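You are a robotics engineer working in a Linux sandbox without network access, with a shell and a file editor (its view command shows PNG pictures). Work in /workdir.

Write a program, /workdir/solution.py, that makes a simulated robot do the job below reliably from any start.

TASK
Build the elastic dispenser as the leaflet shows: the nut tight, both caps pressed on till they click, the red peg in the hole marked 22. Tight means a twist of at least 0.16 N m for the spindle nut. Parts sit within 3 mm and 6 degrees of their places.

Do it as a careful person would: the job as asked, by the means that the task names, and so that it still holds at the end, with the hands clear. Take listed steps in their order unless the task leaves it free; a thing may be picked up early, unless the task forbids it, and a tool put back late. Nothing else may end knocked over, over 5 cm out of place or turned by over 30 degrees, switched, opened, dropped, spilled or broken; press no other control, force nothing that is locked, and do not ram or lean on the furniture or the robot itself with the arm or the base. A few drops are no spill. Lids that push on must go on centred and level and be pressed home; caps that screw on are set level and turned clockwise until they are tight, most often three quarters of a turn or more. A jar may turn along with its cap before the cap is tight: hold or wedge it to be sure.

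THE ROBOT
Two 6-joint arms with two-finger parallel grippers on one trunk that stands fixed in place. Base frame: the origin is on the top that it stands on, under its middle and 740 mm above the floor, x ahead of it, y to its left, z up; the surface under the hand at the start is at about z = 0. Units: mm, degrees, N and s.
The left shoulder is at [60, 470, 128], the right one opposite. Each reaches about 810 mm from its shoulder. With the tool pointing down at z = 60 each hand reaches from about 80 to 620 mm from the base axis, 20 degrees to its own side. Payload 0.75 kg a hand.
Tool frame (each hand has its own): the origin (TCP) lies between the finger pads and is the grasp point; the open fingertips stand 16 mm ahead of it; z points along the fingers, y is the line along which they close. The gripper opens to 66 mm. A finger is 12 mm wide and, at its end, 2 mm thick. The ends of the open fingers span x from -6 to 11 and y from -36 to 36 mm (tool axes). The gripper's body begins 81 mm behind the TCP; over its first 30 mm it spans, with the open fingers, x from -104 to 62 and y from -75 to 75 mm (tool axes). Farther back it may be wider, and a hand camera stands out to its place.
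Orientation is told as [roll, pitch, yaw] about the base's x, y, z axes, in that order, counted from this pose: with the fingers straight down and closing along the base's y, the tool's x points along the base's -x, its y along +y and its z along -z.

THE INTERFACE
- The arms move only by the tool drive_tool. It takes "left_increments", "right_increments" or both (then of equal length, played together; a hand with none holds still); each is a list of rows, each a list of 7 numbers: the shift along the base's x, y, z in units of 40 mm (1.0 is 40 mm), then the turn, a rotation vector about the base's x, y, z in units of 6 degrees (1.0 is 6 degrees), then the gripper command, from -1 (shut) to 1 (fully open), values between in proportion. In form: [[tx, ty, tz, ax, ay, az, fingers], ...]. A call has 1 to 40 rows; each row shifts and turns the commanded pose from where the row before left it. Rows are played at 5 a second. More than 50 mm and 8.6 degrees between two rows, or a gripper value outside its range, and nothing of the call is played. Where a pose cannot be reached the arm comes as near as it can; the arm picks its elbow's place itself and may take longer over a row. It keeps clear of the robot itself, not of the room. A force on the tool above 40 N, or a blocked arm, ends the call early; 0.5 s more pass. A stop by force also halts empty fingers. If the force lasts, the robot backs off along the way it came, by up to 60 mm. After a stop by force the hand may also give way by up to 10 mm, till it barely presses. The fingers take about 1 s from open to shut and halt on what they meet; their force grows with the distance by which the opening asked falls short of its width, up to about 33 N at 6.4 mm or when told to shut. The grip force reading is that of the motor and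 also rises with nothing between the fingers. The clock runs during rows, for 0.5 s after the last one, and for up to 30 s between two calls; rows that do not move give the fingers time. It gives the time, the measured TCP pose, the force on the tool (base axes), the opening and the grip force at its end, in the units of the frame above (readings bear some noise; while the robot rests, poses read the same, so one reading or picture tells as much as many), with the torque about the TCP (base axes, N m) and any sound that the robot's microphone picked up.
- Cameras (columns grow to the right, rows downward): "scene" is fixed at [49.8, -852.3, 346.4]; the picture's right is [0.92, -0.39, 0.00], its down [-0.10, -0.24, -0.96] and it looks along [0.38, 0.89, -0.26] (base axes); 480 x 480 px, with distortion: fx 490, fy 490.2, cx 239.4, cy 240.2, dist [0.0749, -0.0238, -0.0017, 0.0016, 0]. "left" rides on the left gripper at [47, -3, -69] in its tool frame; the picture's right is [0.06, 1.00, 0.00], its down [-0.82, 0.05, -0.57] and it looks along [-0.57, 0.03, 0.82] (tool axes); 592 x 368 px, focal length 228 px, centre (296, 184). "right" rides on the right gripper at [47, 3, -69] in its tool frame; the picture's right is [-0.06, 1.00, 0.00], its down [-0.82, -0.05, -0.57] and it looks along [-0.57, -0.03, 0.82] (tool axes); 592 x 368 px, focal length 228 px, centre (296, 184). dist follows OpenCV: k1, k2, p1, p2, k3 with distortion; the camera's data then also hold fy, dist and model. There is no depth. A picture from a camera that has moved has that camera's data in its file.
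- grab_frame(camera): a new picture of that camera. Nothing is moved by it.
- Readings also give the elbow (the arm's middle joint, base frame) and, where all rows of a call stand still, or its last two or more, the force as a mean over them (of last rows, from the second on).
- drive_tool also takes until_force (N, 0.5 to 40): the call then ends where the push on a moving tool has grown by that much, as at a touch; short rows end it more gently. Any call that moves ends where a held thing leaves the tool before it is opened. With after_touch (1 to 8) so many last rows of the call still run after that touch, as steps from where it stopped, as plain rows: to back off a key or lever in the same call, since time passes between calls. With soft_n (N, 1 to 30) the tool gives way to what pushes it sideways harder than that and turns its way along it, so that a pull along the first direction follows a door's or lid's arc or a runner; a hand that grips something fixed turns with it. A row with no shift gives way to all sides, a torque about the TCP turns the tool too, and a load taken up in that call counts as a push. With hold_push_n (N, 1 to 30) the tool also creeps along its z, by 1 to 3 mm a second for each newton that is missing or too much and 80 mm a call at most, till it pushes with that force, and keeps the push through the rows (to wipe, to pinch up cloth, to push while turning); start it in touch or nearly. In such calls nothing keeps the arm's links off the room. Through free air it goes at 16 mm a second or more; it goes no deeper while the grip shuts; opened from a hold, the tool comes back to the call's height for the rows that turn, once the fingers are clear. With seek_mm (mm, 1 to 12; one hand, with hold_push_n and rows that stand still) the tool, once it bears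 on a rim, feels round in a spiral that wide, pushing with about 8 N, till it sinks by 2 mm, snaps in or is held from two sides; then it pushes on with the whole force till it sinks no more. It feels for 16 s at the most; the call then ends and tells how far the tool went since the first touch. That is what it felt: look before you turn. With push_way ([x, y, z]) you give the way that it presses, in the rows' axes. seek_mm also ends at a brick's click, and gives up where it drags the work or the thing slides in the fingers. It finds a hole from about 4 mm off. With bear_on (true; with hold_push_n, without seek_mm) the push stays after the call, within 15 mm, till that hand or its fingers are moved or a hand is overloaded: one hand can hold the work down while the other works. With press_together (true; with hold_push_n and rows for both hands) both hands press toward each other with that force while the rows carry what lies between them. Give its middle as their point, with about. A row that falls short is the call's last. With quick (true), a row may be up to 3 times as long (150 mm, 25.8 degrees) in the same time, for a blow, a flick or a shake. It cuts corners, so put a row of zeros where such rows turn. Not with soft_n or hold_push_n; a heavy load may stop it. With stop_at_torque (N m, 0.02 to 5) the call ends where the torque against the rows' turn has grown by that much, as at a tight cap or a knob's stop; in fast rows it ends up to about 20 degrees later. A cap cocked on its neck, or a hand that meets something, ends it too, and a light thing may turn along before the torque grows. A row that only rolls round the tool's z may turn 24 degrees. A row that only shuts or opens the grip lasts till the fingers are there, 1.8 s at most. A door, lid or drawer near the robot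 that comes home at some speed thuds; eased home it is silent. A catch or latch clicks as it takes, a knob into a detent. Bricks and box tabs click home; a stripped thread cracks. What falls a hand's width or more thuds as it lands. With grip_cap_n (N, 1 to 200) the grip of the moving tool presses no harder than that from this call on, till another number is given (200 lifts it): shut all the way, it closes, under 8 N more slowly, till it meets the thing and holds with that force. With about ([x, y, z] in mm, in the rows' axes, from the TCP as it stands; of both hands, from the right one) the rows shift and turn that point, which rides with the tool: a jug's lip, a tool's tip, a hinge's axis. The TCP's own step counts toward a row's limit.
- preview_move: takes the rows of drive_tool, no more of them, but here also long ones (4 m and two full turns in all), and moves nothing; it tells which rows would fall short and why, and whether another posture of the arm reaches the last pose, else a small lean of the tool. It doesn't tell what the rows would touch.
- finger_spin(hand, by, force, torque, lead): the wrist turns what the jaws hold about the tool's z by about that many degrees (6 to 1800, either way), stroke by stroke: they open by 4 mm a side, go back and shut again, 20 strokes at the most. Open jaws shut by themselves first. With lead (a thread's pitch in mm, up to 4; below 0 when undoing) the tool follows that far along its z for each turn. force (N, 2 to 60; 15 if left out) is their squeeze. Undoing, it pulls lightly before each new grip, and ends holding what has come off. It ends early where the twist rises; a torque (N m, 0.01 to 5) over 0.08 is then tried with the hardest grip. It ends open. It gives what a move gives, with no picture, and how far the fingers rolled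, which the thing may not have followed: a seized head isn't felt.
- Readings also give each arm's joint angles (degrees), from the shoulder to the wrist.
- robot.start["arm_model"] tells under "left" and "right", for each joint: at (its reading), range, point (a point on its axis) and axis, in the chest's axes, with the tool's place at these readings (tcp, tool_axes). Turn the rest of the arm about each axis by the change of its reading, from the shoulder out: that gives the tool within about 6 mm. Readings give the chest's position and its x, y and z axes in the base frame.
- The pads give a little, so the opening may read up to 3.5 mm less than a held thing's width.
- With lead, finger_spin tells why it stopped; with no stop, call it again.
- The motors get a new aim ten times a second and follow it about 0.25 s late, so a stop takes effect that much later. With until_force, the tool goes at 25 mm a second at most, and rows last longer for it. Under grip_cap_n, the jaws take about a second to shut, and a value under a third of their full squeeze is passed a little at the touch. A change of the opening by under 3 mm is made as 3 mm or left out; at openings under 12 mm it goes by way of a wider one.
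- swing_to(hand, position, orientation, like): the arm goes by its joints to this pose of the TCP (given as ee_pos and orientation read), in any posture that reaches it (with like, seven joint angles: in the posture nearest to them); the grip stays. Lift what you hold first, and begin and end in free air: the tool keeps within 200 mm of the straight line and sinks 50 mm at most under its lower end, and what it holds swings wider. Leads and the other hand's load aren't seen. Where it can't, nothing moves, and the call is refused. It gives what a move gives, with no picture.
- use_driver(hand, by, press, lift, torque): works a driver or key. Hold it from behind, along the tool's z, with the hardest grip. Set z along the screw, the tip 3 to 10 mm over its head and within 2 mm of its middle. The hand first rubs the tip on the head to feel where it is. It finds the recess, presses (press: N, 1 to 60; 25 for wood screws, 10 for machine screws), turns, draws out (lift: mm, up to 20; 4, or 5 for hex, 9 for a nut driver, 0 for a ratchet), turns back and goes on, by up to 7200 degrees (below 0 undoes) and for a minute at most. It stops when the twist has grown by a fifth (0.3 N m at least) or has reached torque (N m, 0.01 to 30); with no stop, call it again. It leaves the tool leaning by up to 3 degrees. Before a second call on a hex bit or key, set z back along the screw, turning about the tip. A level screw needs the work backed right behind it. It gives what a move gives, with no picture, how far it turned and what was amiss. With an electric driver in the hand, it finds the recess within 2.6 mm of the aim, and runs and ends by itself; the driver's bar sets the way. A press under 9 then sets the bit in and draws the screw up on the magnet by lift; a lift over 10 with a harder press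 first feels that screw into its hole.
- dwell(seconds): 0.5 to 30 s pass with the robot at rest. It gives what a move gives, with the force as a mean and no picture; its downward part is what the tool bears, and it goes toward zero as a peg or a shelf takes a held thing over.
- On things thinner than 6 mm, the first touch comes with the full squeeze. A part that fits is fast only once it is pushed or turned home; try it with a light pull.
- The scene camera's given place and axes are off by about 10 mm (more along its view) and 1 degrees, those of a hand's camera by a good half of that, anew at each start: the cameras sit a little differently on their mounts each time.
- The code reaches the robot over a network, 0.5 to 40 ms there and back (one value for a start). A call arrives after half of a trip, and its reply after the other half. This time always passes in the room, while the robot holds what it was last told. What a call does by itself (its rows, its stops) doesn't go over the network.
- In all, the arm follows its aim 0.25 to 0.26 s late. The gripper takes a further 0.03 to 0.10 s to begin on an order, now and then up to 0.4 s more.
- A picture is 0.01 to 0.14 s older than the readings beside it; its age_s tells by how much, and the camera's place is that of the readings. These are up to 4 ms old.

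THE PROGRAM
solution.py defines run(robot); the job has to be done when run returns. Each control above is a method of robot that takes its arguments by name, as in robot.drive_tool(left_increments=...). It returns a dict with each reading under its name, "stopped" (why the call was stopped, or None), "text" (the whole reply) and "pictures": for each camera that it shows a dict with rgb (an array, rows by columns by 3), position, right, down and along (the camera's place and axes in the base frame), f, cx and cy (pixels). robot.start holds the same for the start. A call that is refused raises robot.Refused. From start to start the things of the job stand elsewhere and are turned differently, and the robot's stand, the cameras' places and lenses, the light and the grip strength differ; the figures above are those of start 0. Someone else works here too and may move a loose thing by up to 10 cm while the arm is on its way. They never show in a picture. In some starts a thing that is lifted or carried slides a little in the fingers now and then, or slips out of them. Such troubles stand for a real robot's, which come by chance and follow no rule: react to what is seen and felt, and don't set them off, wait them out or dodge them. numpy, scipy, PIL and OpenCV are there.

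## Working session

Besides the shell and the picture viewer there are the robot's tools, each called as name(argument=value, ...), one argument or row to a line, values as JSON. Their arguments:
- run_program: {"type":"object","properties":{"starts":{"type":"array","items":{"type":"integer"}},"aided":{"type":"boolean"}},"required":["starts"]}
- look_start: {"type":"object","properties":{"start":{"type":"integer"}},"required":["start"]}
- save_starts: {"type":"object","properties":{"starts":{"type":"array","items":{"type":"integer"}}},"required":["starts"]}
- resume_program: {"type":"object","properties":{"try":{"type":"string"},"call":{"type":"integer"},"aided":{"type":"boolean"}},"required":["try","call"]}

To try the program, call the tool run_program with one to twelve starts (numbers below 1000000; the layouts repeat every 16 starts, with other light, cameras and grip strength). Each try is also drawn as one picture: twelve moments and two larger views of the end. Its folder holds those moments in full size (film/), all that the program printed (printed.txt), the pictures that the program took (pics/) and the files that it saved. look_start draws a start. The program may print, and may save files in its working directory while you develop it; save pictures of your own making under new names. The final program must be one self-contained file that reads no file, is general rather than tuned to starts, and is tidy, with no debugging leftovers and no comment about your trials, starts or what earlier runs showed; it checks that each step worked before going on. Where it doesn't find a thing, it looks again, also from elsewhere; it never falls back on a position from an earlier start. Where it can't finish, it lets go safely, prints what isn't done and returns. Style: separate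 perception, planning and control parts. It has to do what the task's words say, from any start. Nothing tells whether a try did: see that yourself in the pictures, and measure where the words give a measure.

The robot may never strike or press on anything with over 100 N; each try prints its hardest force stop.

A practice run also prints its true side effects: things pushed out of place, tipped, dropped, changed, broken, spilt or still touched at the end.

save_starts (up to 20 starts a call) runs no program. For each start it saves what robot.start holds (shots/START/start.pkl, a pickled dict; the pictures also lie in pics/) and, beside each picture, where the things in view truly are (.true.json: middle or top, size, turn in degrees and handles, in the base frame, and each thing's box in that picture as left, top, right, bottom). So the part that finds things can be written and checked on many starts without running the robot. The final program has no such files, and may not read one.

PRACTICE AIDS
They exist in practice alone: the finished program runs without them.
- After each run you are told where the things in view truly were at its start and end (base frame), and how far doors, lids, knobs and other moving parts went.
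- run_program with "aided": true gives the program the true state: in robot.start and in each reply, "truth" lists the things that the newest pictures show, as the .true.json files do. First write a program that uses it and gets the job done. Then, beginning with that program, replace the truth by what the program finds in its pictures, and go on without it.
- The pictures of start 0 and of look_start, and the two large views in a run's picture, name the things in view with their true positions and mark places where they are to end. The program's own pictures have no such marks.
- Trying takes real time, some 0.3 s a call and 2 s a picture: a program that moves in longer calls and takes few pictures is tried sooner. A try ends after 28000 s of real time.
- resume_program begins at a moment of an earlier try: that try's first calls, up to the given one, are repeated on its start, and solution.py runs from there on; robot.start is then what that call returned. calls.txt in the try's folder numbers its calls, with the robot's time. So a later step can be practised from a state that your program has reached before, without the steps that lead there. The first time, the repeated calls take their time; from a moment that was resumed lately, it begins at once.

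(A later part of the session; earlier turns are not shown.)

```bash
cd /workdir && cat src/50_planning.py
```

```text
# ----------------------------------------------------------------------------
# Planning
# ----------------------------------------------------------------------------

LONGEST_STRETCH = 585.0
JOINT_LIMITS = np.array([(-120, 150), (-40, 64), (15, 160), (-100, 100), (22, 119), (-162, 162)], float)


def reachable(chain, tool, stretch=LONGEST_STRETCH):
    joints = chain.backward(tool)
    return chain.stretch(tool) <= stretch and bool(np.all((joints > JOINT_LIMITS[:, 0]) & (joints < JOINT_LIMITS[:, 1])))


def lean(toward, degrees):
    """The rotation that swings a hanging tool's fingers toward a bearing."""
    return turn(heading(toward - 90) * np.radians(degrees))


def parking(chain):
    return pose(tool_turn(30 * chain.sign), (190, -390 * chain.sign, 260))


def viewpoint(chain, point, distance, spin, outward=0.0, sideways=0.0):
    """A tool pose whose camera has the point in the free part of its picture, or None.

    spin turns the hand from the arm's own bearing; it leans in or out as far as it has to.
    """
    way = bearing(point - chain.shoulder)
    in_tool = np.array([47.0, 0.0, -68.5]) + distance * unit([-0.2, 0.0, 1.0])
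    for degrees in sorted(np.arange(-30, 56, 5), key=lambda degrees: abs(degrees - outward)):
        R = lean(way + 90, sideways) @ lean(way, degrees) @ tool_turn(way + spin)
        tool = pose(R, point - R @ in_tool)
        if reachable(chain, tool, LONGEST_STRETCH - 15):
            return tool
    return None


CLUTTER = 40.0
ROBOT_FEET = (((0, 0), 75), ((40, 470), 125), ((40, -470), 125))


def height_map(things):
    """The heights of the tops of (shape, place) things over the table."""
    heights = np.zeros(GRID.shape[:2], np.float32)
    for shape, place in things:
        corners = apply(place, shape.corners)
        (x0, y0), (x1, y1) = cell_of(corners.min(0) - 3), cell_of(corners.max(0) + 3)
        window, to_shape = heights[x0:x1 + 1, y0:y1 + 1], inverse(place)
        start = apply(to_shape, GRID[x0:x1 + 1, y0:y1 + 1].reshape(-1, 3) + 400 * UP)
        for solid in shape.solids:
            near, far = solid.span(start, np.tile(-to_shape[:3, 2], (len(start), 1)), 0.3)
            np.maximum(window, np.where(near < far, 400 - near, 0).reshape(window.shape), out=window)
    return heights


def widened(heights, margin):
    size = 2 * int(round(margin / CELL)) + 1
    return cv2.dilate(heights, cv2.getStructuringElement(cv2.MORPH_ELLIPSE, (size, size)))


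class Terrain:
    """The heights of all that stands on the table, for a hand that comes from above.

    Beside the board other things may lie, except close to a part of the kit.
    """

    def __init__(self, board, things, bare=()):
        local = apply(inverse(board), GRID)
        heights = np.full(GRID.shape[:2], CLUTTER, np.float32)
        for part in bare:
            heights[np.linalg.norm(GRID - part.middle * (1, 1, 0), axis=2) < part.kind.width / 2 + 34] = 0
        self.inset = (BOARD_HALF - np.abs(local[..., :2])).min(2)
        heights[self.inset > 0] = BOARD_TOP
        leaflet = (local[..., 0] > LEAFLET_FOOT - 4) & (np.abs(local[..., 1]) < LEAFLET_HALF_WIDTH + 4)
        heights[leaflet] = 20 + LEAFLET_SLOPE * (local[leaflet, 0] - LEAFLET_FOOT + 4)
        for at, radius in ROBOT_FEET:
            heights[np.linalg.norm(GRID[..., :2] - at, axis=2) < radius] = 110
        self.heights = np.maximum(heights, height_map([(Shape(BOARD.solids[1:]), board), *things]))
        self.tight, self.loose, self.wide = (widened(self.heights, margin) for margin in (2, 6, 14))

    def rises(self, points):
        """How far points have to rise to clear the things, with three side margins."""
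        cells = cell_of(points)
        return np.array([(heights[cells] - points[:, 2]).max() for heights in (self.tight, self.loose, self.wide)])

    def free_spots(self, radius):
        """Places on the board where a part of this radius can be set down."""
        free = (widened(self.heights * (self.inset > 0), radius + 8) < BOARD_TOP + 1) & (self.inset > min(radius, 14) + 8)
        free &= (widened(self.heights * (GRID[..., 0] < 150), radius + 8) < 100)
        return GRID[::6, ::6][free[::6, ::6]] + BOARD_TOP * UP


# A way to move a part: the arm, the tool's pose for the pick, the part's poses of which one is
# to be reached, and whether those are its seat.
Move = namedtuple("Move", "cost side pick targets final")
TILTS = (0, 8, 16, 24, 32, 40, 45, 50, -10, -20, -30, -35, -40)
YAWS = range(0, 360, 10)
TIP_CLEARANCE = 2.0
STEEPEST_AT_SEAT = 55.0
NUT_BELOW_TOOL = 15.0
DRAG = 28.0


def by_its_ends(held):
    return abs(held[1, 2]) > 0.7


def grip_width(kind, held):
    return kind.shape.height if by_its_ends(held) else kind.width


def pick_opening(width):
    return min(width + 16, FULL_OPEN)


def release_opening(width):
    return width + 9


def posture_cost(chain, tool):
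    """Grows as the arm nears the ends of its reach; infinite beyond them."""
    if not (reachable(chain, tool, 598) and reachable(chain, shifted(tool, 45 * UP), 603)):
        return np.inf
    stretch, (_, shoulder, _, roll, pitch, spin) = chain.stretch(tool), chain.backward(tool)
    excess = np.maximum([(stretch - 545) / 30, (stretch - 572) / 9, (-20 - shoulder) / 12, (45 - pitch) / 15,
                         (pitch - 105) / 10, (abs(spin) - 125) / 40, angle_between(tool[:3, 2], -UP) / 22], 0)
    return excess @ excess + abs(spin) / 400 + abs(roll) / 80


def placing_cost(chain, tool, checks, slack):
    """The cost of a tool pose, and how far it has to be raised to clear the (terrain, points) checks."""
    cost = posture_cost(chain, tool)
    if cost == np.inf:
        return cost, 0.0
    tight, loose, wide = np.max([terrain.rises(apply(tool, points)) for terrain, points in checks], 0) + TIP_CLEARANCE
    rise = max(tight, 0.0)
    crowding = 1.2 * ramp(loose - rise, 0, 6) + 0.5 * ramp(wide - rise, 0, 10)
    return (cost + 0.3 * rise + crowding if rise <= slack else np.inf), rise


def squared_to(tool, part):
    """The part's pose in the tool's frame; a round part is turned about its axis to lie square in the fingers."""
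    held = inverse(tool) @ part.place
    if part.kind is not BRIDGE:
        held[:3, :3] = held[:3, :3] @ turn_z(bearing(held[0 if by_its_ends(held) else 1, :3]) - 90)
    return held


def centred(held, kind):
    """A part's pose in the tool's frame once the fingers have shut on it."""
    across = held[:3, 2 if by_its_ends(held) else 1]
    square = turn_between(across, (0, np.sign(across[1]), 0)) @ held[:3, :3]
    middle = kind.shape.height / 2 * UP
    return pose(square, apply(held, middle) * (1, 0, 1) - square @ middle)


class Planner:
    """Chooses arm and grip for a part, and a place in between where one grip cannot do it."""

    def __init__(self, chains, terrain):
        """terrain(part) gives the Terrain with that part added, or without it for None."""
        self.chains, self.terrain, self.bare = chains, terrain, terrain(None)
        self.hands = {}

    def hand(self, opening):
        if opening not in self.hands:
            self.hands[opening] = hand_points(opening)
        return self.hands[opening]

    def picks(self, part, side):
        """For each angle between tool and part, the cheapest pick as (cost, tool)."""
        kind, axis = part.kind, part.place[:3, 2]
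        standing = abs(axis[2]) > 0.7
        level = turn_between(UP, axis * np.sign(axis[2])) if standing else np.eye(3)
        along = bearing(part.place[:3, 0] if standing else axis)
        ways = [(kind.width, kind.grip, 0.0, yaws)
                for yaws in ([YAWS] if standing and kind is not BRIDGE else [[along], [along + 180]])]
        if not standing:
            ways += [(kind.shape.height, kind.shape.height / 2, 2.0, [along + quarter]) for quarter in (90, -90)]
        with_part = self.terrain(part)
        for tilt, (width, height, extra, yaws) in product(TILTS, ways):
            checks, options = [(with_part, self.hand(pick_opening(width))), (self.bare, self.hand(width))], []
            for yaw in yaws:
                R = level @ tool_turn(yaw, tilt)
                tool = pose(R, apply(part.place, height * UP) - R @ GRIP_POINT)
                cost, rise = placing_cost(self.chains[side], tool, checks, 5.0)
                options.append((cost + extra, shifted(tool, rise * UP)))
            cost, tool = min(options, key=lambda option: option[0])
            if cost < np.inf:
                yield cost, tool

    def put(self, kind, side, held, targets, steepest=90.0, slack=5.0):
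        """The cheapest of the part's target poses as (cost, pose), raised as the hand needs it."""
        width = grip_width(kind, held)
        checks = [(self.bare, self.hand(release_opening(width))), (self.bare, self.hand(width))]
        best = (np.inf, None)
        for extra, target in targets:
            tool = target @ inverse(held)
            if angle_between(tool[:3, 2], -UP) <= steepest:
                cost, rise = placing_cost(self.chains[side], tool, checks, slack)
                best = min(best, (cost + extra, shifted(target, rise * UP)), key=lambda option: option[0])
        return best

    def move(self, part, picks, targets, final):
        """The cheapest Move from (side, cost, tool) picks to (extra cost, pose) targets, or None."""
        best = None
        for side, cost, tool in sorted(picks, key=lambda pick: pick[1]):
            if best is None or cost < best.cost:
                cost += self.put(part.kind, side, squared_to(tool, part), targets,
                                 STEEPEST_AT_SEAT if final else 90.0)[0]
                if cost < (best.cost if best else np.inf):
                    best = Move(cost, side, tool, targets, final)
        return best

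    def all_picks(self, part):
        return [(side, *pick) for side in SIDES for pick in self.picks(part, side)]

    def plan(self, part, seat):
        """The next Move on the part's way to its seat, or None."""
        picks, seated = self.all_picks(part), seat_poses(part.kind, seat)
        best = self.move(part, picks, seated, True)
        rest = 90 * round(part.lean / 90)
        for rest, enough in ((max(rest - 90, 0), 6), (rest, np.inf))[:1 + (rest > 0)]:
            if best is None or best.cost > enough:
                best = cheapest_move([best] + [self.relay(part, picks, spot, rest, seated)
                                               for spot in self.relay_spots(part, seat)])
        return best

    def relay_spots(self, part, seat):
        """A few free places, spread out, near both the part's arm and the seat's."""
        spots = self.bare.free_spots(part.kind.shape.radius)
        shoulders = [min((chain.shoulder for chain in self.chains.values()), key=lambda shoulder: gap(shoulder, point))
                     for point in (part.middle, seat[:3, 3])]
        strain = sum(np.maximum(np.linalg.norm((spots - shoulder)[:, :2], axis=1) - 450, 0) for shoulder in shoulders)
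        room = distance_transform_edt(self.bare.heights < BOARD_TOP + 1, CELL)[cell_of(spots)]
        chosen = []
        for spot in spots[np.argsort(strain - 1.5 * np.minimum(room, 90) + 0.05 * np.linalg.norm(spots - part.middle, axis=1))]:
            if len(chosen) < 5 and all(gap(spot, other) > 45 for other in chosen):
                chosen.append(spot)
        return chosen

    def relay(self, part, picks, spot, rest, seated):
        """The Move that sets the part down at a spot, leaning by rest; it bears the cost of the further way.

        A part that is being turned over may be let go at a slant and tip the last bit by itself.
        """
        kind, turning = part.kind, part.lean - rest > 45
        slants = (0, 10, 20) if turning and kind in (CAP, ROLLER) else (0,)
        targets = [(slant / 8, resting(kind, turn_z(yaw) @ turn([0, way * np.radians(rest + slant), 0]), spot))
                   for yaw, slant, way in product(YAWS, slants, (1, -1) if turning or rest else (1,))]
        move = self.move(part, picks, targets, False)
        if move is None:
            return None
        R = self.put(kind, move.side, squared_to(move.pick, part), targets)[1][:3, :3]
        axis = {0: UP, 90: heading(bearing(R[:, 2])), 180: -UP}[rest]
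        there = Part(kind, resting(kind, turn_between(R[:, 2], axis) @ R, spot))
        picks = self.all_picks(there)
        onward = cheapest_move([self.move(there, picks, seated, True),
                                rest and self.relay(there, picks, spot, rest - 90, seated)])
        return onward and move._replace(cost=move.cost + onward.cost + 3)

    def way_out(self, part):
        """The level shift that takes a hemmed-in part past the fewest things to where the fingers have room."""
        corners = part.corners
        room = circle_edge(part.middle, part.kind.width / 2 + 22)[0]

        def hindrance(heights, points):
            return np.maximum(heights[cell_of(points)] - corners[:, 2].min() - 2, 0).mean()

        def cost(shift):
            way = corners + np.linspace(0.2, 1, 5)[:, None, None] * shift
            return hindrance(self.bare.wide, room + shift) + 15 * hindrance(self.bare.tight, way)

        return min((DRAG * heading(degrees) for degrees in YAWS), key=cost)

    def touch(self, point, favoured, shift):
        """The arm and the tool's pose that set the shut fingertips on a point and can go on by a shift."""
        options = []
        for side, tilt, yaw in product(SIDES, (0, 8, 16, 24), YAWS):
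            R = tool_turn(yaw, tilt)
            tool = pose(R, point - R @ FINGERTIPS[:3, 3])
            checks = [(self.bare, self.hand(0.0) + share * shift @ R) for share in (0.0, 0.5, 1.0)]
            cost = placing_cost(self.chains[side], tool, checks, 0.0)[0]
            options.append((cost + tilt / 8 + 0.3 * (side != favoured), side, tool))
        return self.cheapest(options)

    def spinner(self, nut, stroke):
        """The arm and the upright tool's pose, in line with the nut, at the start of a stroke."""
        options = []
        for side, chain in self.chains.items():
            tool = pose(TOOL_DOWN, nut.place[:3, 3] + NUT_BELOW_TOOL * UP)
            cost = chain.stretch(tool) if reachable(chain, pose(tool_turn(bearing(tool[:3, 3] - chain.shoulder)), tool[:3, 3]), 600) else np.inf
            joints = np.r_[chain.backward(tool)[:5], -chain.sign * stroke / 2]
            options.append((cost, side, chain.forward(joints)))
        return self.cheapest(options)

    @staticmethod
    def cheapest(options):
        cost, side, tool = min(options, key=lambda option: option[0])
        if cost == np.inf:
            raise Trouble("neither arm reaches the place")
        return side, tool


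def cheapest_move(moves):
    return min(filter(None, moves), key=lambda move: move.cost, default=None)


def resting(kind, R, spot):
    """The pose of a part that is turned by R and touches the surface, with its middle over a spot."""
    middle = R[:, 2] * kind.shape.height / 2
    return pose(R, spot - np.r_[middle[:2], (kind.shape.corners @ R[2]).min()])


def seat_poses(kind, seat, yaw=None):
    """A part's poses on its seat, with extra costs that favour a yaw where one is given."""
    turns = (0,) if kind is BRIDGE else range(-180, 180, 10)
    if kind is BRIDGE or yaw is None:
        return [(0.0, seat @ pose(turn_z(degrees))) for degrees in turns]
    return [(abs(degrees) / 4, seat @ pose(turn_z(yaw + degrees))) for degrees in turns]


def likeliest_offset(misses):
    """Where to aim next, after a part has stood on the rim at these offsets from the first aim."""
    if not misses:
        return np.zeros(3)
    offsets = np.stack(np.meshgrid(*[np.arange(-5, 5.1, 0.25)] * 2, 0, indexing="ij"), -1)[:, :, 0]
    chance = np.exp(-(offsets ** 2).sum(2) / (2 * 1.6 ** 2))
    for miss in misses:
        chance *= 1 - 0.85 * np.exp(-(np.linalg.norm((offsets - miss)[..., :2], axis=2) / 1.5) ** 4)
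    return offsets.reshape(-1, 3)[cv2.GaussianBlur(chance, (0, 0), 3).argmax()]
```

```bash
cd /workdir && cat src/60_arm.py
```

```text
# ----------------------------------------------------------------------------
# Control: one arm
# ----------------------------------------------------------------------------

class Arm:
    """Moves a tool to true poses, closing the loop on the readings.

    The commanded joints are the wanted ones, less their sag, plus a lead that overcomes their
    friction, plus a bias that takes up whatever else the readings show.
    """

    FRICTION = np.array([0.25, 0.56, 0.5, 0.12, 0.11, 0.28])
    LEAST_MOVE = np.array([0.08, 0.08, 0.08, 0.04, 0.04, 0.08])
    GAIN = 0.8
    ROWS_PER_CALL, SETTLING_ROWS = 40, 2

    def __init__(self, robot, side, calibration, readings):
        self.robot, self.side, self.calibration, self.readings = robot, side, calibration, readings
        self.chain = calibration.chains[side]
        self.asked, self.clicks = FULL_OPEN, 0
        self.guess_command()
        self.command[:3, :3] = TOOL_DOWN

    def reading(self, name):
        return np.asarray(self.readings[f"{self.side}_{name}"], float)

    @property
    def joints(self):
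        R = Rotation.from_euler("xyz", self.reading("orientation"), degrees=True).as_matrix()
        return self.chain.backward(pose(R @ TOOL_DOWN, self.reading("ee_pos")))

    @property
    def tool(self):
        return self.calibration.tool(self.side, self.joints)

    @property
    def opening(self):
        return float(self.reading("width"))

    @property
    def load(self):
        """The upward force on the tool."""
        return float(self.reading("contact_force")[2])

    @property
    def bias(self):
        return self.chain.backward(self.command) - (self.joints + self.lead - self.chain.sag(self.joints))

    def guess_command(self):
        """Takes the arm as hanging from a command that the robot has set by itself."""
        sag = self.chain.sag(self.joints)
        self.lead = np.clip(sag, -self.FRICTION, self.FRICTION)
        self.command = self.chain.forward(self.joints + self.lead - sag)

    def play(self, commands, **options):
        """Runs through commanded poses, one a row, and lets the arm come to rest."""
        commands = commands + commands[-1:] * self.SETTLING_ROWS
        rows = [[*map(float, np.r_[(b - a)[:3, 3] / 40, np.degrees(turn_of(b[:3, :3] @ a[:3, :3].T)) / 6]),
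                 2 * self.asked / FULL_OPEN - 1] for a, b in zip([self.command] + commands, commands)]
        for first in range(0, len(rows), self.ROWS_PER_CALL):
            batch = rows[first:first + self.ROWS_PER_CALL]
            try:
                reply = self.robot.drive_tool(**{f"{self.side}_increments": batch}, **options)
            except self.robot.Refused as refusal:
                raise Trouble(f"a move was refused: {refusal}") from refusal
            self.readings.update(reply)
            self.command = commands[first + len(batch) - 1]
            self.clicks += any(sound in reply["text"].lower() for sound in ("click", "snap"))
            if reply["stopped"]:
                self.guess_command()
                raise Trouble(f"the {self.side} arm was stopped: {reply['stopped']}")

    def follow(self, path):
        """Runs through joint readings, one a row."""
        start = before = self.joints
        bias, lead, driven, commands = self.bias, self.lead, np.zeros(6, bool), []
        for joints in path:
            moves = np.abs(joints - before) > self.LEAST_MOVE
            lead, driven = np.where(moves, np.sign(joints - before) * self.FRICTION, lead), driven | moves
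            before = np.where(moves, joints, before)
            commands.append(self.chain.forward(joints + lead - self.chain.sag(joints) + bias))
        self.play(commands)
        moved = self.joints - start
        slid = driven & ((np.abs(moved) > 1.5) | (moved * np.sign(lead) > 2 * self.LEAST_MOVE))
        self.lead = np.where(slid, lead, np.clip(path[-1] + lead - self.joints, -self.FRICTION, self.FRICTION))

    def rest(self, bias=None):
        """Takes the lead off the joints, and the strain that has built up since bias was read."""
        joints = self.joints
        command = self.chain.forward(joints - self.chain.sag(joints) + (self.bias if bias is None else bias))
        self.play(self.line(self.command, command, 10.0))
        self.lead = np.clip(joints - self.joints, -self.FRICTION, self.FRICTION)

    def line(self, start, end, pace):
        """Poses along a straight way, eased in and out, of about pace mm a row at the fastest."""
        first, last = self.chain.backward(start), self.chain.backward(end)
        turned = max(np.degrees(np.linalg.norm(turn_of(end[:3, :3] @ start[:3, :3].T))),
                     np.abs(last - first)[[0, 3, 5]].sum())
        count = int(np.ceil(1.3 * max(np.linalg.norm(end[:3, 3] - start[:3, 3]) / pace, turned / 6.5, 0.1)))
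        shares = np.arange(1, count + 1) / count
        shares -= 0.3 * np.sin(2 * np.pi * shares) / (2 * np.pi)
        return [pose(self.chain.forward(first + share * (last - first))[:3, :3],
                     start[:3, 3] + share * (end[:3, 3] - start[:3, 3])) for share in shares]

    def move(self, *stations, pace=38.0):
        path = [self.tool]
        for station in stations:
            path += self.line(path[-1], station, pace)
        self.follow([self.calibration.joints(self.side, tool) for tool in path[1:]])

    def rise(self, height):
        self.move(shifted(self.tool, height * UP), pace=10.0)

    def spin(self, degrees):
        """Turns the last joint alone, clockwise as seen from above."""
        lead = np.sign(degrees) * self.FRICTION[5]
        count, degrees = int(np.ceil(abs(degrees) / 20)), degrees + lead - self.chain.sign * self.lead[5]
        self.play([self.command @ pose(turn_z(degrees * (k + 1) / count)) for k in range(count)])
        self.lead[5] = self.chain.sign * lead

    def nudge(self, frame, aim, drop=0.0, gain=GAIN):
        """Lowers a frame of the tool by drop while the wrist swings and turns it over the aim's."""
        def error(joints):
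            place = self.calibration.tool(self.side, joints) @ frame
            return np.r_[(aim - place)[:2, 3], turn_of(aim[:3, :3] @ place[:3, :3].T)[2], (aim - place)[2, 3]]

        joints, used = self.joints, [3, 4, 5, 1][:3 + (drop > 0)]
        wanted = error(joints) * (1 - gain, 1 - gain, 1 - gain, 1) + (0, 0, 0, drop)
        if drop:
            joints = self.calibration.joints(self.side, shifted(self.tool, -drop * UP))
        levers = np.array([error(joints) - error(joints + np.eye(6)[k]) for k in used])
        joints[used] += np.linalg.solve(levers.T[:len(used)], (error(joints) - wanted)[:len(used)])
        self.follow([(self.joints + joints) / 2, joints])

    def travel(self, target, terrain, load=()):
        """Goes up, across and down to a pose, clear of the terrain with the hand and its load."""
        points = np.concatenate([hand_points(max(self.opening, self.asked))[::2], np.reshape(load, (-1, 3))])
        start = self.tool
        low = min(start[2, 3], target[2, 3])
        way = [start] + self.line(start, target, 14.0)
        clear = max(tool[2, 3] + terrain.rises(apply(tool, points))[2] for tool in way) + 16
        level = max(clear, low)
        stations = [shifted(tool, (level - tool[2, 3]) * UP) for tool in (start, target) if tool[2, 3] < level - 3]
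        self.move(*stations, target)

    def lower(self, frame, aim, step=4.0, gain=GAIN, force=7.0):
        """Brings a frame of the tool down on a plumb line to the aim; gives the height that is left.

        Where something stops it, it pushes with about that force and is then left bearing only lightly.
        """
        stalls, free, calm = 0, self.bias, self.load
        for _ in range(60):
            height, touching = (self.tool @ frame - aim)[2, 3], self.load - calm > 3.5
            if height < 0.8 or stalls == 4 or (stalls and self.load - calm > force):
                break
            drop = min(step, 2.0 if touching else max(height, 2.0))
            self.nudge(frame, aim, drop, gain * (stalls < 2 and not touching))
            sunk = height - (self.tool @ frame - aim)[2, 3]
            stalls = stalls + 1 if sunk < 0.3 * drop else 0
            if sunk > 0.6 * drop and self.load - calm < 3.5:
                free, calm = self.bias, (calm + self.load) / 2
            note(f"  lower {(self.tool @ frame - aim)[:3, 3].round(1)} F{self.reading('contact_force').round()}", 2)  #D
        if stalls:
            self.rest(free)
        return height

    def grip(self, opening, squeeze=200.0):
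        """Asks for an opening in mm, with no more than a squeeze in N, and waits for the fingers."""
        self.asked = float(np.clip(opening, 0, FULL_OPEN))
        self.play([self.command] * (2 if squeeze > 30 else 8), grip_cap_n=squeeze)

    def holds(self, width):
        return self.asked == 0 and -9 < self.opening - width < 2

    def look(self):
        picture = self.robot.grab_frame(camera=self.side)["pictures"][self.side]
        return HandView(picture, self.side, self.joints, self.opening, self.calibration)
```

```bash
cd /workdir && sed -n 1,270p src/70_job.py
```

```text
# ----------------------------------------------------------------------------
# Control: looking about
# ----------------------------------------------------------------------------

WORK_MIDDLE = np.array([325.0, 0.0, 25.0])
# Distance, spin, outward and sideways lean, and the aim's shift toward the arm.
CALIBRATION_LOOKS = ((260, -130, 20, -10, 30), (200, -60, 15, 20, 70), (300, 0, 35, 0, 0),
                     (240, 120, 25, 10, 40), (220, 45, 10, -20, 60))
# How far ahead, and how far to the arm's side of the base.
SURVEY_AIMS = ((470, 110), (480, 360), (320, 370), (220, 370), (220, 160), (345, 130))
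# What tells one round of looks from the next: further distance, spin and shift to the side.
VARIATIONS = ((0, 0, 0), (-10, 20, -15), (15, -20, 25))


class Lookout:
    """Moves the hand cameras about and keeps the scene up to date."""

    def __init__(self, robot):
        self.calibration = Calibration()
        readings = dict(robot.start)
        self.arms = {side: Arm(robot, side, self.calibration, readings) for side in SIDES}
        self.scene, self.working, self.surveys = None, None, 0

    def terrain(self, without=None, added=None):
        things = self.scene.things(without) + ([(added.kind.shape, added.place)] if added else [])
        return Terrain(self.scene.board, things, self.scene.loose)

    def park(self, arm):
        if self.scene is None:
            arm.move(parking(arm.chain))
        else:
            arm.travel(parking(arm.chain), self.terrain())

    def use(self, side):
        """The arm of this side, with the other one out of its way."""
        if self.working not in (None, side):
            self.park(self.arms[self.working])
        self.working = side
        return self.arms[side]

    def first_sight_of_base(self, arm):
        for shift in (0, -110, 110):
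            tool = viewpoint(arm.chain, WORK_MIDDLE + (0, shift, 0), 350, -58 * arm.chain.sign, 10)
            if tool is not None:
                arm.move(tool)
                view = arm.look()
                fit = find_base(view, self.calibration.base)
                if fit is not None:
                    return view, fit.place
        raise Trouble("the base was not found")

    def calibrate(self, arm, variation):
        sign = arm.chain.sign
        view, guess = self.first_sight_of_base(arm)
        views, middle = [view], np.r_[guess[:2, 3], BOARD_TOP + 15]
        for distance, spin, outward, sideways, nearer in CALIBRATION_LOOKS:
            aim = middle + nearer * heading(bearing(arm.chain.shoulder - middle))
            tool = viewpoint(arm.chain, aim, distance + variation[0] / 2, sign * (spin + variation[1]), outward,
                             sign * sideways)
            if tool is not None:
                arm.move(tool)
                views.append(arm.look())
        if not self.calibration.learn(views):
            raise Trouble(f"the {arm.side} hand could not be placed by its pictures")
        return views

    def scan(self, arm, variation):
        """Pictures of this arm's half of the table."""
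        views, (farther, spin, shift) = [], variation
        for ahead, aside in SURVEY_AIMS:
            aim = np.array([ahead, self.calibration.base[1, 3] - arm.chain.sign * (aside + shift), 20.0])
            tool = viewpoint(arm.chain, aim, 290 + farther, spin - bearing(aim - arm.chain.shoulder))
            if tool is not None:
                if self.scene is None or views:
                    arm.move(tool)
                else:
                    arm.travel(tool, self.terrain())
                views.append(arm.look())
        return views

    def first_survey(self, variation):
        """Learns where hands and cameras truly are, and finds the board."""
        self.calibration.forget()
        self.working, views = "left", []
        for side in ("right", "left"):
            self.calibrate(self.use(side), variation)
            scanned = self.scan(self.arms[side], variation)
            for view in best_views(scanned, self.calibration.base[:3, 3], 2, 70):
                self.calibration.learn_base(view)
            views += scanned
        for view in views:
            view.locate(self.calibration)
        board = find_board(views, self.calibration.base)
        if board is None:
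            raise Trouble("the board was not found")
        for side in SIDES:
            self.calibration.greys[side][:] = board_colour([view for view in views if view.side == side], board)
        self.scene = Scene(board, self.calibration.base)
        return views

    def survey(self):
        """Looks over the whole table, each time from other places, for the base and the loose parts."""
        variation = VARIATIONS[self.surveys % len(VARIATIONS)]
        self.surveys += 1
        if self.scene is None:
            views = self.first_survey(variation)
        else:
            sides = sorted(SIDES, key=lambda side: side != self.working)
            views = [view for side in sides for view in self.scan(self.use(side), variation)]
        if not self.scene.follow_base(views):
            raise Trouble("the base was not found")
        self.scene.take_stock(views)

    def close_looks(self, point, size):
        """Two pictures of a point from different sides, by the arm that is nearer."""
        side = min(SIDES, key=lambda side: gap(point, self.arms[side].chain.shoulder) - 60 * (side == self.working))
        arm, terrain, views = self.use(side), self.terrain(), []
        arm.asked = FULL_OPEN
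        for spin, sideways in ((0, 22), (0, -12), (0, -25), (60, 10), (-60, -10), (0, 0)):
            tool = viewpoint(arm.chain, point, 160 + 0.8 * size, spin, 0, sideways * arm.chain.sign)
            if len(views) < 2 and tool is not None and terrain.rises(apply(tool, hand_points(FULL_OPEN)))[2] < -12:
                arm.travel(tool, terrain)
                views.append(arm.look())
        return views

    def inspect(self, part):
        """Looks at a loose part from near by and brings its place up to date."""
        twins = [other for other in self.scene.parts(part) if other.kind is part.kind]
        views = [view.without(twins) for view in self.close_looks(part.middle, part.kind.shape.radius)]
        others, level = self.scene.things(part), part.corners[:, 2].min()
        seen = refit(part, views, others=others)
        if seen.merit < 0.85:
            near = np.linalg.norm((GRID - part.middle)[..., :2], axis=2) < 25
            seen = max(seen, identify(part.kind, views, part.middle, level, others),
                       *find_parts(part.kind, views, {level: near}, 1, others), key=lambda seen: seen.merit)
        note(f"inspect {show(seen)}", 1)  #D
        if seen.merit == 0:
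            [keep(view, [(part.kind.shape, seen.place)], "miss") for view in views]  #D
            raise Trouble(f"the {part.kind.name} is not where it was")
        part.place = seen.place

    def check_seat(self, kind, seat):
        """The part that is on a seat's pin or in its hole and its height over the seat, or None and None."""
        views = self.close_looks(apply(self.scene.base, seat + kind.shape.height / 2 * UP), kind.shape.radius)
        if not self.scene.follow_base(views):
            raise Trouble("the base is not where it was")
        for view in views:
            seen = self.scene.base_near(view, seat)
            if seen is not None:
                view.camera = self.scene.base @ inverse(seen) @ view.camera
        part = self.scene.on_seat(kind, seat, views)
        note(f"seat {part and show(part)} {part and (apply(inverse(self.scene.base), part.place[:3, 3]) - seat).round(1)}", 1)  #D
        [keep(view, [(kind.shape, (part or self.scene.seated(kind, seat)).place), (BASE, self.scene.base)], "seat") for view in views]  #D
        return part, part and part.place[2, 3] - BOARD_TOP - seat[2]


# ----------------------------------------------------------------------------
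# Control: handling the parts
# ----------------------------------------------------------------------------

HOVER = 10.0
SOFT_GRIP = 10.0
DRAG_DEPTH = 9.0
LIGHT_PUSH, HARDEST_PUSH = 15.0, 31.0
THREAD_PITCH = 1.25
STROKE = 280.0
TIGHT_TWIST = 0.26


class Handler:
    """Picks parts, sets them on their seats, and makes them fast."""

    def __init__(self, lookout):
        self.lookout = lookout
        self.carried = None

    @property
    def scene(self):
        return self.lookout.scene

    def planner(self, part):
        return Planner(self.lookout.calibration.chains, lambda added: self.lookout.terrain(part, added))

    def pick(self, arm, part, tool):
        """Takes a part with the tool at this pose; gives its pose in the tool's frame."""
        kind, grip = part.kind, pose(p=GRIP_POINT)
        width = grip_width(kind, squared_to(tool, part))
        arm.asked = pick_opening(width)
        above = part.corners[:, 2].max() + 18 - (tool @ grip)[2, 3]
        arm.travel(shifted(tool, (above + 12) * UP), self.lookout.terrain())
        arm.move(shifted(tool, above * UP), pace=8)
        view = arm.look()
        seen = refit(part, [view], (4, 4, 1, 1, 1, 3), others=self.scene.things(part))
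        note(f"above {show(seen)} moved {(seen.middle - part.middle).round(1)} arm {(arm.tool - tool)[:3, 3].round(1)}", 1)  #D
        if seen.merit == 0:
            keep(view, [(kind.shape, seen.place)], "miss")  #D
            raise Trouble(f"the {kind.name} is not where it was")
        tool, part.place = shifted(tool, seen.middle - part.middle), seen.place
        if arm.lower(grip, tool @ grip, 6.0) > 4:
            raise Trouble(f"the fingers met something beside the {kind.name}")
        held = centred(squared_to(arm.tool, part), kind)
        note(f"at grasp {(arm.tool - tool)[:3, 3].round(1)}", 1)  #D
        arm.grip(0, SOFT_GRIP if kind is WASHER else 200.0)
        note(f"width {arm.opening} force {arm.reading('finger_force')}", 1)  #D
        if not arm.holds(width):
            raise Trouble(f"the fingers missed the {kind.name}")
        self.carried = (part, held, arm.tool)
        arm.rise(25)
        return held

    def let_go(self, arm, kind, held):
        self.carried = None
        arm.grip(release_opening(grip_width(kind, held)))
        arm.rise(kind.shape.height + 15)

    def set_down(self, arm, part, held, tool):
        """Sets the held part down with the tool at about this pose."""
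        kind = part.kind
        arm.travel(shifted(tool, 22 * UP), self.lookout.terrain(part), apply(held, kind.shape.corners))
        target = tool @ held
        seen = in_fingers(kind, arm.look(), held)
        if seen is not None:
            held = seen
            arm.move(shifted(target, 16 * UP) @ inverse(held), pace=6)
        arm.lower(held, target, 5.0)
        part.place = arm.tool @ held
        self.let_go(arm, kind, held)

    def hover(self, arm, part, held, seat):
        """Holds the part level over its seat; gives its poses in the fingers and when seated.

        The third result is how far above the seat the hand has to stop.
        """
        kind, planner = part.kind, self.planner(part)
        top = max(kind.entry, planner.bare.tight[cell_of(apply(self.scene.base, seat))] - BOARD_TOP)
        over, base, yaw = top - seat[2] + HOVER, self.scene.base, None
        for attempt in range(4):
            targets = seat_poses(kind, base @ pose(p=seat), yaw)
            target = planner.put(kind, arm.side, held, targets, STEEPEST_AT_SEAT + 10, 9.0)[1]
            if target is None:
                raise Trouble(f"the {kind.name} cannot be seated as it lies in the fingers")
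            short = target[2, 3] - apply(base, seat)[2]
            tool = shifted(target, (over - short) * UP) @ inverse(held)
            if attempt == 0:
                arm.travel(shifted(tool, 12 * UP), planner.bare, apply(held, kind.shape.corners))
            else:
                arm.move(shifted(tool, 8 * UP), pace=8)
            arm.move(tool, pace=6)
            view = arm.look()
            held = in_fingers(kind, view, held) if arm.holds(kind.width) else None
            if held is None:
                keep(view, [], "miss")  #D
                raise Trouble(f"the {kind.name} is not in the fingers as it should be")
            base = self.scene.base_near(view, seat, [(kind.shape, view.tool @ held)])
            keep(view, [(kind.shape, view.tool @ held), (BASE, self.scene.base if base is None else base)], "sight")  #D
            if base is None:
                raise Trouble("the base is not where it was")
            place = view.tool @ held
            yaw = 0.0 if kind is BRIDGE else bearing((inverse(base) @ place)[:3, 0])
            aim = base @ pose(turn_z(yaw), seat)
            note(f"hover {(place - aim)[:3, 3].round(1)} lean {angle_between(place[:3, 2], UP):.1f} yaw {wrap(bearing(place[:3, 0]) - bearing(aim[:3, 0])):.1f}", 1)  #D
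            if angle_between(place[:3, 2], UP) < 1.8 + 0.4 * attempt and gap(place[:3, 3], aim[:3, 3]) < 4 + attempt:
                return held, aim, short
        raise Trouble(f"the {kind.name} could not be held level")

    @staticmethod
    def enter(arm, held, aim, within):
        """Sets the held part down till it gets to the aim, a little aside after each miss; tells whether it did."""
        misses = []
        while arm.lower(held, shifted(aim, likeliest_offset(misses)), 3.0) > within:
```

```bash
cd /workdir && sed -n 271,520p src/70_job.py
```

```text
            misses.append((arm.tool @ held - aim)[:3, 3])
            note(f"missed {misses[-1].round(1)}", 1)  #D
            if len(misses) == 5:
                return False
            arm.rise(8)
        return True

    def insert(self, arm, part, held, seat):
        """Slides the held part onto its pin or into its hole as far as it goes lightly, and lets go."""
        kind = part.kind
        engaged = kind.entry - seat[2] - (3 if kind is NUT else 6)
        for _ in range(4):
            held, aim, short = self.hover(arm, part, held, seat)
            checkpoint(self, "hover " + kind.name, side=arm.side, part=part, held=held, aim=aim, seat=seat)  #D
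            if not self.enter(arm, held, shifted(aim, engaged * UP), 1.5 if kind is NUT else 3.0):
                continue
            note(f"entered {(arm.tool @ held - aim)[:3, 3].round(1)} F{arm.reading('contact_force').round()}", 1)  #D
            arm.lower(held, shifted(aim, (engaged - 1.5 if kind is NUT else max(short, 0.7)) * UP), 5.0, gain=0.0)
            note(f"down {(arm.tool @ held - aim)[:3, 3].round(1)} F{arm.reading('contact_force').round()}", 1)  #D
            view = arm.look()
            seen = in_fingers(kind, view, held, self.scene.things(part))
            keep(view, [(kind.shape, view.tool @ (held if seen is None else seen)), (BASE, self.scene.base)], "down")  #D
            if seen is not None and Part(kind, view.tool @ seen).lean < 9 and (view.tool @ seen - aim)[2, 3] < engaged + 3:
                return self.let_go(arm, kind, held)
            arm.rise(engaged + 12)
        raise Trouble(f"the {kind.name} would not go on")

    def bring(self, part, seat):
        """Takes a loose part to its seat, by way of other places where one grip cannot do it."""
        for _ in range(6):
            self.lookout.inspect(part)
            planner = self.planner(part)
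            move = planner.plan(part, self.scene.base @ pose(p=seat))
            if move is None and not planner.all_picks(part):
                self.drag_free(part)
                continue
            if move is None:
                raise Trouble(f"there is no way to move the {part.kind.name}")
            note(f"plan {move.side} final {move.final} tilt {angle_between(move.pick[:3, 2], -UP):.0f} cost {move.cost:.1f}", 1)  #D
            arm = self.lookout.use(move.side)
            held = self.pick(arm, part, move.pick)
            if move.final:
                self.insert(arm, part, held, seat)
                self.scene.loose.remove(part)
                return
            target = planner.put(part.kind, arm.side, held, move.targets)[1]
            if target is None:
                raise Trouble(f"the {part.kind.name} cannot be set down as it lies in the fingers")
            self.set_down(arm, part, held, target @ inverse(held))
        raise Trouble(f"the {part.kind.name} did not get to its seat")

    @staticmethod
    def push(arm, force):
        """Presses straight down, harder and harder, till it clicks or the force is reached."""
        start, free, calm, clicks = arm.tool, arm.bias, arm.load, arm.clicks
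        for _ in range(40):
            if arm.clicks > clicks or arm.load > min(force + calm, HARDEST_PUSH):
                break
            fix = 0.7 * turn_of(start[:3, :3] @ arm.tool[:3, :3].T)
            shift = 0.7 * (start - arm.tool)[:3, 3] * (1, 1, 0) - 2.5 * UP
            arm.play([pose(turn(fix) @ arm.command[:3, :3], arm.command[:3, 3] + shift)])
            note(f"  push {(arm.tool - start)[:3, 3].round(1)} lean {angle_between(arm.tool[:3, 2], start[:3, 2]):.1f} F{arm.reading('contact_force').round()} clicks {arm.clicks}", 2)  #D
        arm.rest(free)

    def touch(self, part, shift=np.zeros(3)):
        """Sets the tips of shut fingers on a part's top, with room for a shift; gives their arm."""
        top = np.r_[part.middle[:2], part.corners[:, 2].max()]
        side, tool = self.planner(part).touch(top, self.lookout.working, shift)
        arm = self.lookout.use(side)
        arm.asked = FULL_OPEN
        arm.travel(shifted(tool, 32 * UP), self.lookout.terrain(added=part))
        arm.move(shifted(tool, 20 * UP), pace=8)
        seen = refit(part, [arm.look()], (2, 2, 0.5, 0.3, 0.3, 0.3), others=self.scene.things(part))
        note(f"touch {side} lean {angle_between(tool[:3, 2], -UP):.0f} {show(seen)} moved {(seen.middle - part.middle).round(1)} shift {shift.round()}", 1)  #D
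        if seen.merit == 0:
            raise Trouble(f"the {part.kind.name} is not where it was")
        arm.grip(0)
        arm.lower(FINGERTIPS, shifted(tool, seen.middle - part.middle + 1.5 * UP) @ FINGERTIPS, 3.5)
        return arm

    def drag_free(self, part):
        """Draws a part that the fingers cannot get round into the open, with their tips on its top."""
        shift = self.planner(part).way_out(part)
        arm = self.touch(part, shift)
        pressing = shifted(arm.tool, -DRAG_DEPTH * UP)
        arm.move(pressing, shifted(pressing, shift), pace=3)
        note(f"dragged to {(arm.tool @ FINGERTIPS)[:3, 3].round()} F{arm.reading('contact_force').round()}", 1)  #D
        part.place = shifted(part.place, shift / 2)
        arm.rise(30)

    def press_home(self, part, force):
        """Presses a cap or the peg down."""
        arm = self.touch(part)
        checkpoint(self, "press " + part.kind.name, side=arm.side, part=part)  #D
        self.push(arm, force)
        arm.rise(25)
        arm.grip(FULL_OPEN)

    def tighten(self, nut, seat):
        """Turns the nut down stroke by stroke, at the end in small steps, till the twist is there."""
        side, tool = self.planner(None).spinner(nut, STROKE)
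        arm, held = self.lookout.use(side), inverse(tool) @ nut.place
        arm.asked = pick_opening(NUT.width)
        arm.travel(shifted(tool, 25 * UP), self.lookout.terrain(added=nut))
        foot = pose(p=held[:3, 3])
        arm.lower(foot, tool @ foot, 5.0)
        arm.rest()
        idle = []
        for _ in range(16):
            arm.spin(-STROKE / 2 - 6 - arm.chain.sign * arm.joints[5])
            arm.spin(6)
            idle.append(arm.reading("wrist_torque")[2])
            view = arm.look()
            nut = refit(nut, [view], (2, 2, 2, 0.3, 0.3, 0.3))
            if nut.merit == 0:
                keep(view, [(NUT.shape, nut.place)], "miss")  #D
                raise Trouble("the spindle nut is not where it was")
            for _ in range(2):
                arm.nudge(foot, pose((arm.tool @ foot)[:3, :3], nut.place[:3, 3]))
            free_turn = 360 * (nut.place[2, 3] - BOARD_TOP - seat[2] - 2.2) / THREAD_PITCH
            arm.grip(0)
            note(f"stroke h {nut.place[2, 3] - BOARD_TOP - seat[2]:.1f} m{nut.merit:.2f} off {(apply(arm.tool, held[:3, 3]) - nut.place[:3, 3]).round(1)} lean {angle_between(arm.tool[:3, 2], -UP):.1f} F{arm.reading('contact_force').round()} w{arm.opening} idle {idle[-1]}", 1)  #D
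            if not arm.holds(NUT.width):
                raise Trouble("the fingers missed the spindle nut")
            tight = self.stroke(arm, np.median(idle), free_turn)
            note(f"  turned off {(apply(arm.tool, held[:3, 3]) - nut.place[:3, 3]).round(1)} F{arm.reading('contact_force').round()} T{arm.reading('wrist_torque')[2]}", 1)  #D
            arm.grip(pick_opening(NUT.width))
            if tight:
                arm.rise(30)
                return
        raise Trouble("the spindle nut did not get tight")

    @staticmethod
    def stroke(arm, idle, free_turn):
        """Turns the nut on to the end of the stroke, in small steps past free_turn; tells whether it got tight."""
        start, twists = arm.chain.sign * arm.joints[5], [0.0]
        while np.mean(twists[-3:]) < TIGHT_TWIST:
            angle, loaded = arm.chain.sign * arm.joints[5], twists[-1] > 0.09
            if angle > STROKE / 2 + (20 if loaded else -3) or len(twists) > 150:
                return False
            arm.spin(2.0 if loaded else np.clip(min(start + free_turn, STROKE / 2) - angle, 7, 35))
            twists.append(arm.reading("wrist_torque")[2] - idle)
            if twists[-1] > 0.06: note(f"  q6 {arm.joints[5]:.1f} twist {twists[-1]:.2f} w{arm.opening}", 2)  #D
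        return True

    def make_safe(self):
        """Frees the working hand: what it still holds goes back to where it was taken from."""
        if self.lookout.working is not None:
            arm, carried, self.carried = self.lookout.arms[self.lookout.working], self.carried, None
            if carried is not None and arm.holds(grip_width(carried[0].kind, carried[1])):
                self.carried = carried
                arm.rise(15)
                self.set_down(arm, *carried)
            arm.grip(min(arm.opening + 12, FULL_OPEN))
            arm.rise(30)
            arm.grip(FULL_OPEN)


# ----------------------------------------------------------------------------
# Control: the job
# ----------------------------------------------------------------------------

STEPS = [(kind, seat) for kind in LEAFLET_ORDER for seat in kind.seats]
SEATED_WITHIN = 2.2
ATTEMPTS = 8


class Job:
    def __init__(self, robot):
        self.lookout = Lookout(robot)
        self.handler = Handler(self.lookout)

    def loose_part(self, kind, seat, attempt):
        """The part to take for a seat: an upright one that is near, and another one if that has failed."""
        scene = self.lookout.scene
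        parts = sorted((part for part in scene.loose if part.kind is kind),
                       key=lambda part: (part.merit < DOUBTFUL, 3 * part.lean + gap(part.middle, apply(scene.base, seat))))
        if not parts:
            raise Trouble(f"no {kind.name} was found")
        return parts[attempt // 2 % len(parts)]

    def clicks(self):
        return sum(arm.clicks for arm in self.lookout.arms.values())

    def do_step(self, kind, seat, attempt, clicks):
        """Brings a part to its seat, unless it is there, makes it fast and sees that it is down.

        clicks is the number of clicks that were heard before this step.
        """
        scene = self.lookout.scene
        part, height = self.lookout.check_seat(kind, seat) if attempt else (None, None)
        if part is not None:
            scene.loose = [other for other in scene.loose if other.kind is not kind or gap(other.middle, part.middle) > 8]
        if part is None or (height > SEATED_WITHIN and kind not in (NUT, CAP, PEG)):
            scene.loose += [part] * (part is not None)
            self.handler.bring(part or self.loose_part(kind, seat, attempt), seat)
            part, height = self.lookout.check_seat(kind, seat)
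        if part is not None and kind in (NUT, CAP, PEG):
            checkpoint(self, "fasten " + kind.name, part=part, seat=seat)  #D
            if kind is NUT:
                self.handler.tighten(part, seat)
            else:
                self.handler.press_home(part, HARDEST_PUSH if kind is CAP and self.clicks() == clicks else LIGHT_PUSH)
            part, height = self.lookout.check_seat(kind, seat)
        if part is None or height > SEATED_WITHIN:
            raise Trouble(f"the {kind.name} is not down on its seat")
        if kind is CAP and self.clicks() == clicks and (attempt < 2 or height > 1):
            raise Trouble("the pin cap has not clicked")
        scene.fitted.append((kind, seat))

    def assemble(self):
        """Goes through the steps in their order; gives those that are not done."""
        for number, (kind, seat) in enumerate(STEPS):
            if self.lookout.scene and number < len(self.lookout.scene.fitted): continue  #D
            checkpoint(self, kind.name)  #D
            clicks = self.clicks()
            for attempt in range(ATTEMPTS):
                try:
                    if attempt:
                        self.handler.make_safe()
                    if attempt or self.lookout.scene is None:
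                        self.lookout.survey()
                    self.do_step(kind, seat, attempt, clicks)
                    break
                except Trouble as trouble:
                    print(f"{kind.name}: {trouble}")
                    note(f"TROUBLE {trouble}", 1)  #D
            else:
                return STEPS[number:]
        return []

    def withdraw(self):
        """Lets go and takes the hands clear."""
        for _ in range(3):
            try:
                self.handler.make_safe()
                if self.lookout.working is not None:
                    self.lookout.park(self.lookout.arms[self.lookout.working])
                return
            except Trouble as trouble:
                print(trouble)


def run(robot):
    job = Job(robot)
    left = job.assemble()
    job.withdraw()
    print("Not done: " + ", ".join(kind.name for kind, _ in left) if left else "The dispenser is built.")
```

```bash
cd /workdir && ls runs/034_start229 | head -80 && cat tmp/pv.py tmp/kv2.py tmp/dbg.py && grep -n "pin cap" -A6 runs/034_start229/printed.txt | head -120
```

```text
calls.txt
cp0000.pkl
cp0065.pkl
cp0094.pkl
cp0112.pkl
cp0139.pkl
cp0156.pkl
cp0180.pkl
cp0198.pkl
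cp0220.pkl
cp0240.pkl
cp0258.pkl
cp0548.pkl
cp0567.pkl
cp0587.pkl
cp0606.pkl
cp0627.pkl
cp0644.pkl
cp0664.pkl
cp0680.pkl
cp0694.pkl
cp0711.pkl
cp0724.pkl
cp0734.pkl
cp0777.pkl
cp0787.pkl
cp0833.pkl
cp0843.pkl
cp0889.pkl
cp0899.pkl
cp0946.pkl
cp0956.pkl
cp0971.pkl
cp0988.pkl
cp1004.pkl
cp1014.pkl
cp1025.pkl
cp1042.pkl
cp1057.pkl
cp1067.pkl
cp1083.pkl
dbg.txt
film
film.png
k0065_sight1.pkl
k0088_down2.pkl
k0094_seat3.pkl
k0094_seat4.pkl
k0112_sight5.pkl
k0133_down6.pkl
k0139_seat7.pkl
k0139_seat8.pkl
k0156_sight9.pkl
k0174_down10.pkl
k0180_seat11.pkl
k0180_seat12.pkl
k0198_sight13.pkl
k0214_down14.pkl
k0220_seat15.pkl
k0220_seat16.pkl
k0237_sight17.pkl
k0240_sight18.pkl
k0252_down19.pkl
k0258_seat20.pkl
k0258_seat21.pkl
k0548_seat22.pkl
k0548_seat23.pkl
k0567_sight24.pkl
k0581_down25.pkl
k0587_seat26.pkl
k0587_seat27.pkl
k0606_sight28.pkl
k0621_down29.pkl
k0627_seat30.pkl
k0627_seat31.pkl
k0644_sight32.pkl
k0658_down33.pkl
k0664_seat34.pkl
k0664_seat35.pkl
k0680_sight36.pkl
# views from a run's pics folder
exec(open('/workdir/tmp/dev.py').read()); exec(open('/workdir/tmp/dbg.py').read())
from PIL import Image
def note(t,level=1):
    if VERB[0]: print(t)
VERB=[True]
def cp(run,call=10**6):
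    f=[f for f in sorted(glob.glob(f'/workdir/runs/{run}/cp*.pkl')) if int(f[-8:-4])<=call][-1]; return U_(open(f,'rb')).load()
def pic_files(run):
    fs=glob.glob(f'/workdir/runs/{run}/pics/*_left.png')+glob.glob(f'/workdir/runs/{run}/pics/*_right.png')
    fs=[f for n,f in sorted((int(os.path.basename(f).split('_')[0]),f) for f in fs) if n>0]
    cs=[int(l.split()[0]) for l in open(f'/workdir/runs/{run}/calls.txt') if 'grab_frame' in l]
    return list(zip(cs[::-1],fs[::-1]))[::-1]
def view_of(f,cal,opening=66.0):
    side='left' if 'left' in os.path.basename(f) else 'right'; j=json.load(open(f[:-4]+'.json')); j['rgb']=np.asarray(Image.open(f).convert('RGB'))
    tool=camT(j)@inverse(camera_mount(side)); return HandView(j,side,cal.chains[side].backward(tool),opening,cal)
def views_at(run,calls,cal,opening=66.0):
    return [view_of(f,cal,opening) for n,f in pic_files(run) if n in calls]
# kv2.py size cols run:call[:idx] ... : kept pictures at these calls
exec(open('/workdir/tmp/pv.py').read())
size,cols=int(sys.argv[1]),int(sys.argv[2]); ims=[]
for a in sys.argv[3:]:
    run,c,*idx=a.split(':'); c=int(c); run=glob.glob(f'/workdir/runs/*_start{run}')[-1].split('/')[-1] if '_' not in run else run
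    fs=sorted(glob.glob(f'/workdir/runs/{run}/cp*.pkl')); job=U_(open(([f for f in fs if int(f[-8:-4])<=c and int(f[-8:-4])>0] or fs[1:2])[-1],'rb')).load()[0]
    for k,f in enumerate(sorted(glob.glob(f'/workdir/runs/{run}/k{c:04d}_*.pkl'),key=os.path.getmtime)):
        if idx and str(k) not in idx: continue
        pic,side,q,w,items=pickle.load(open(f,'rb')); v=HandView(pic,side,q,w,job.lookout.calibration); items=[(SHAPES[i],T) for i,T in items]
        p=v.project(apply(items[0][1],items[0][0].height/2*UP)) if items else np.array([296,170])
        im=draw(v,items,390/size,(p[0]-size/2,p[1]-size/2,size,size)) if size else draw(v,items,1.2)
        cv2.putText(im,a,(4,16),0,.5,(0,255,255),1); ims.append(im)
mont(ims,min(cols,len(ims)),'/workdir/tmp/m.png')
import pickle,os,time,copyreg,traceback
np.set_printoptions(precision=2,suppress=True,linewidth=200)
DBG=dict(calls=0,level=1,log=None,kept=0,robot=None,t0=time.process_time(),stop=None)
class Spy:
    def __init__(s,r): s._r=r; s.start=r.start; s.Refused=r.Refused; s.truth={}; s.last=None
    def __getattr__(s,n):
        f=getattr(s._r,n)
        def g(**k):
            DBG['calls']+=1; r=f(**k); s.last=r
            if r.get('truth'): s.truth=r['truth']
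            t=r.get('text','')
            snd=[l for l in t.splitlines() if any(w in l.lower() for w in('sound','heard','click','thud','crack'))]
            if r.get('stopped') or snd: note(f"   !{n} {str(r.get('stopped'))[:110]} {snd}",1)
            return r
        return g
def note(t,level=1):
    if DBG['log'] is None: DBG['log']=open('dbg.txt','w')
    DBG['log'].write(f"{DBG['calls']} {t}\n"); DBG['log'].flush()
    if level<=0: print(t)
def show(p): return f"{p.kind.name.split()[-1]}{p.middle.round().astype(int)}t{p.lean:.0f}m{p.merit:.2f}"
def keep(view,items,tag):
    DBG['kept']+=1
    pickle.dump((dict((k,view.picture[k]) for k in('rgb','f','cx','cy')),view.side,view.joints,view.opening,[(SHAPES.index(s),T) for s,T in items]),open(f"k{DBG['calls']:04d}_{tag}{DBG['kept']}.pkl",'wb'))
SHAPES=[k.shape for k in LEAFLET_ORDER]+[BASE,BOARD]
class P_(pickle.Pickler):
    def persistent_id(s,o):
        if isinstance(o,Spy): return 'robot'
        if isinstance(o,Kind): return 'k%d'%[k.name for k in LEAFLET_ORDER].index(o.name)
        if isinstance(o,type) and o.__name__ in globals() and globals()[o.__name__] is o and o.__module__==Job.__module__: return 'c'+o.__name__
class U_(pickle.Unpickler):
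    def persistent_load(s,i): return DBG['robot'] if i=='robot' else LEAFLET_ORDER[int(i[1:])] if i[0]=='k' else globals()[i[1:]]
def checkpoint(job,tag,**extra):
    job=DBG['job']; rd=job.lookout.arms['left'].readings
    note(f"== {tag}  clock {rd.get('clock')} cpu {time.process_time()-DBG['t0']:.0f}",1)
    for k in ('pictures','truth','text'): rd.pop(k,None)
    P_(open(f"cp{DBG['calls']:04d}.pkl",'wb')).dump((job,extra,DBG['calls']))
    if DBG['stop'] and tag.startswith(DBG['stop']): raise SystemExit
def restore(robot,path):
    DBG['robot']=Spy(robot); job,extra,calls=U_(open(path,'rb')).load(); DBG['calls']=calls; DBG['job']=job
    return job,extra
1:pin cap: the pin cap is not down on its seat
2:pin cap: the pin cap is not down on its seat
3:pin cap: the pin cap is not down on its seat
4:pin cap: the pin cap is not down on its seat
5-END left 0
```

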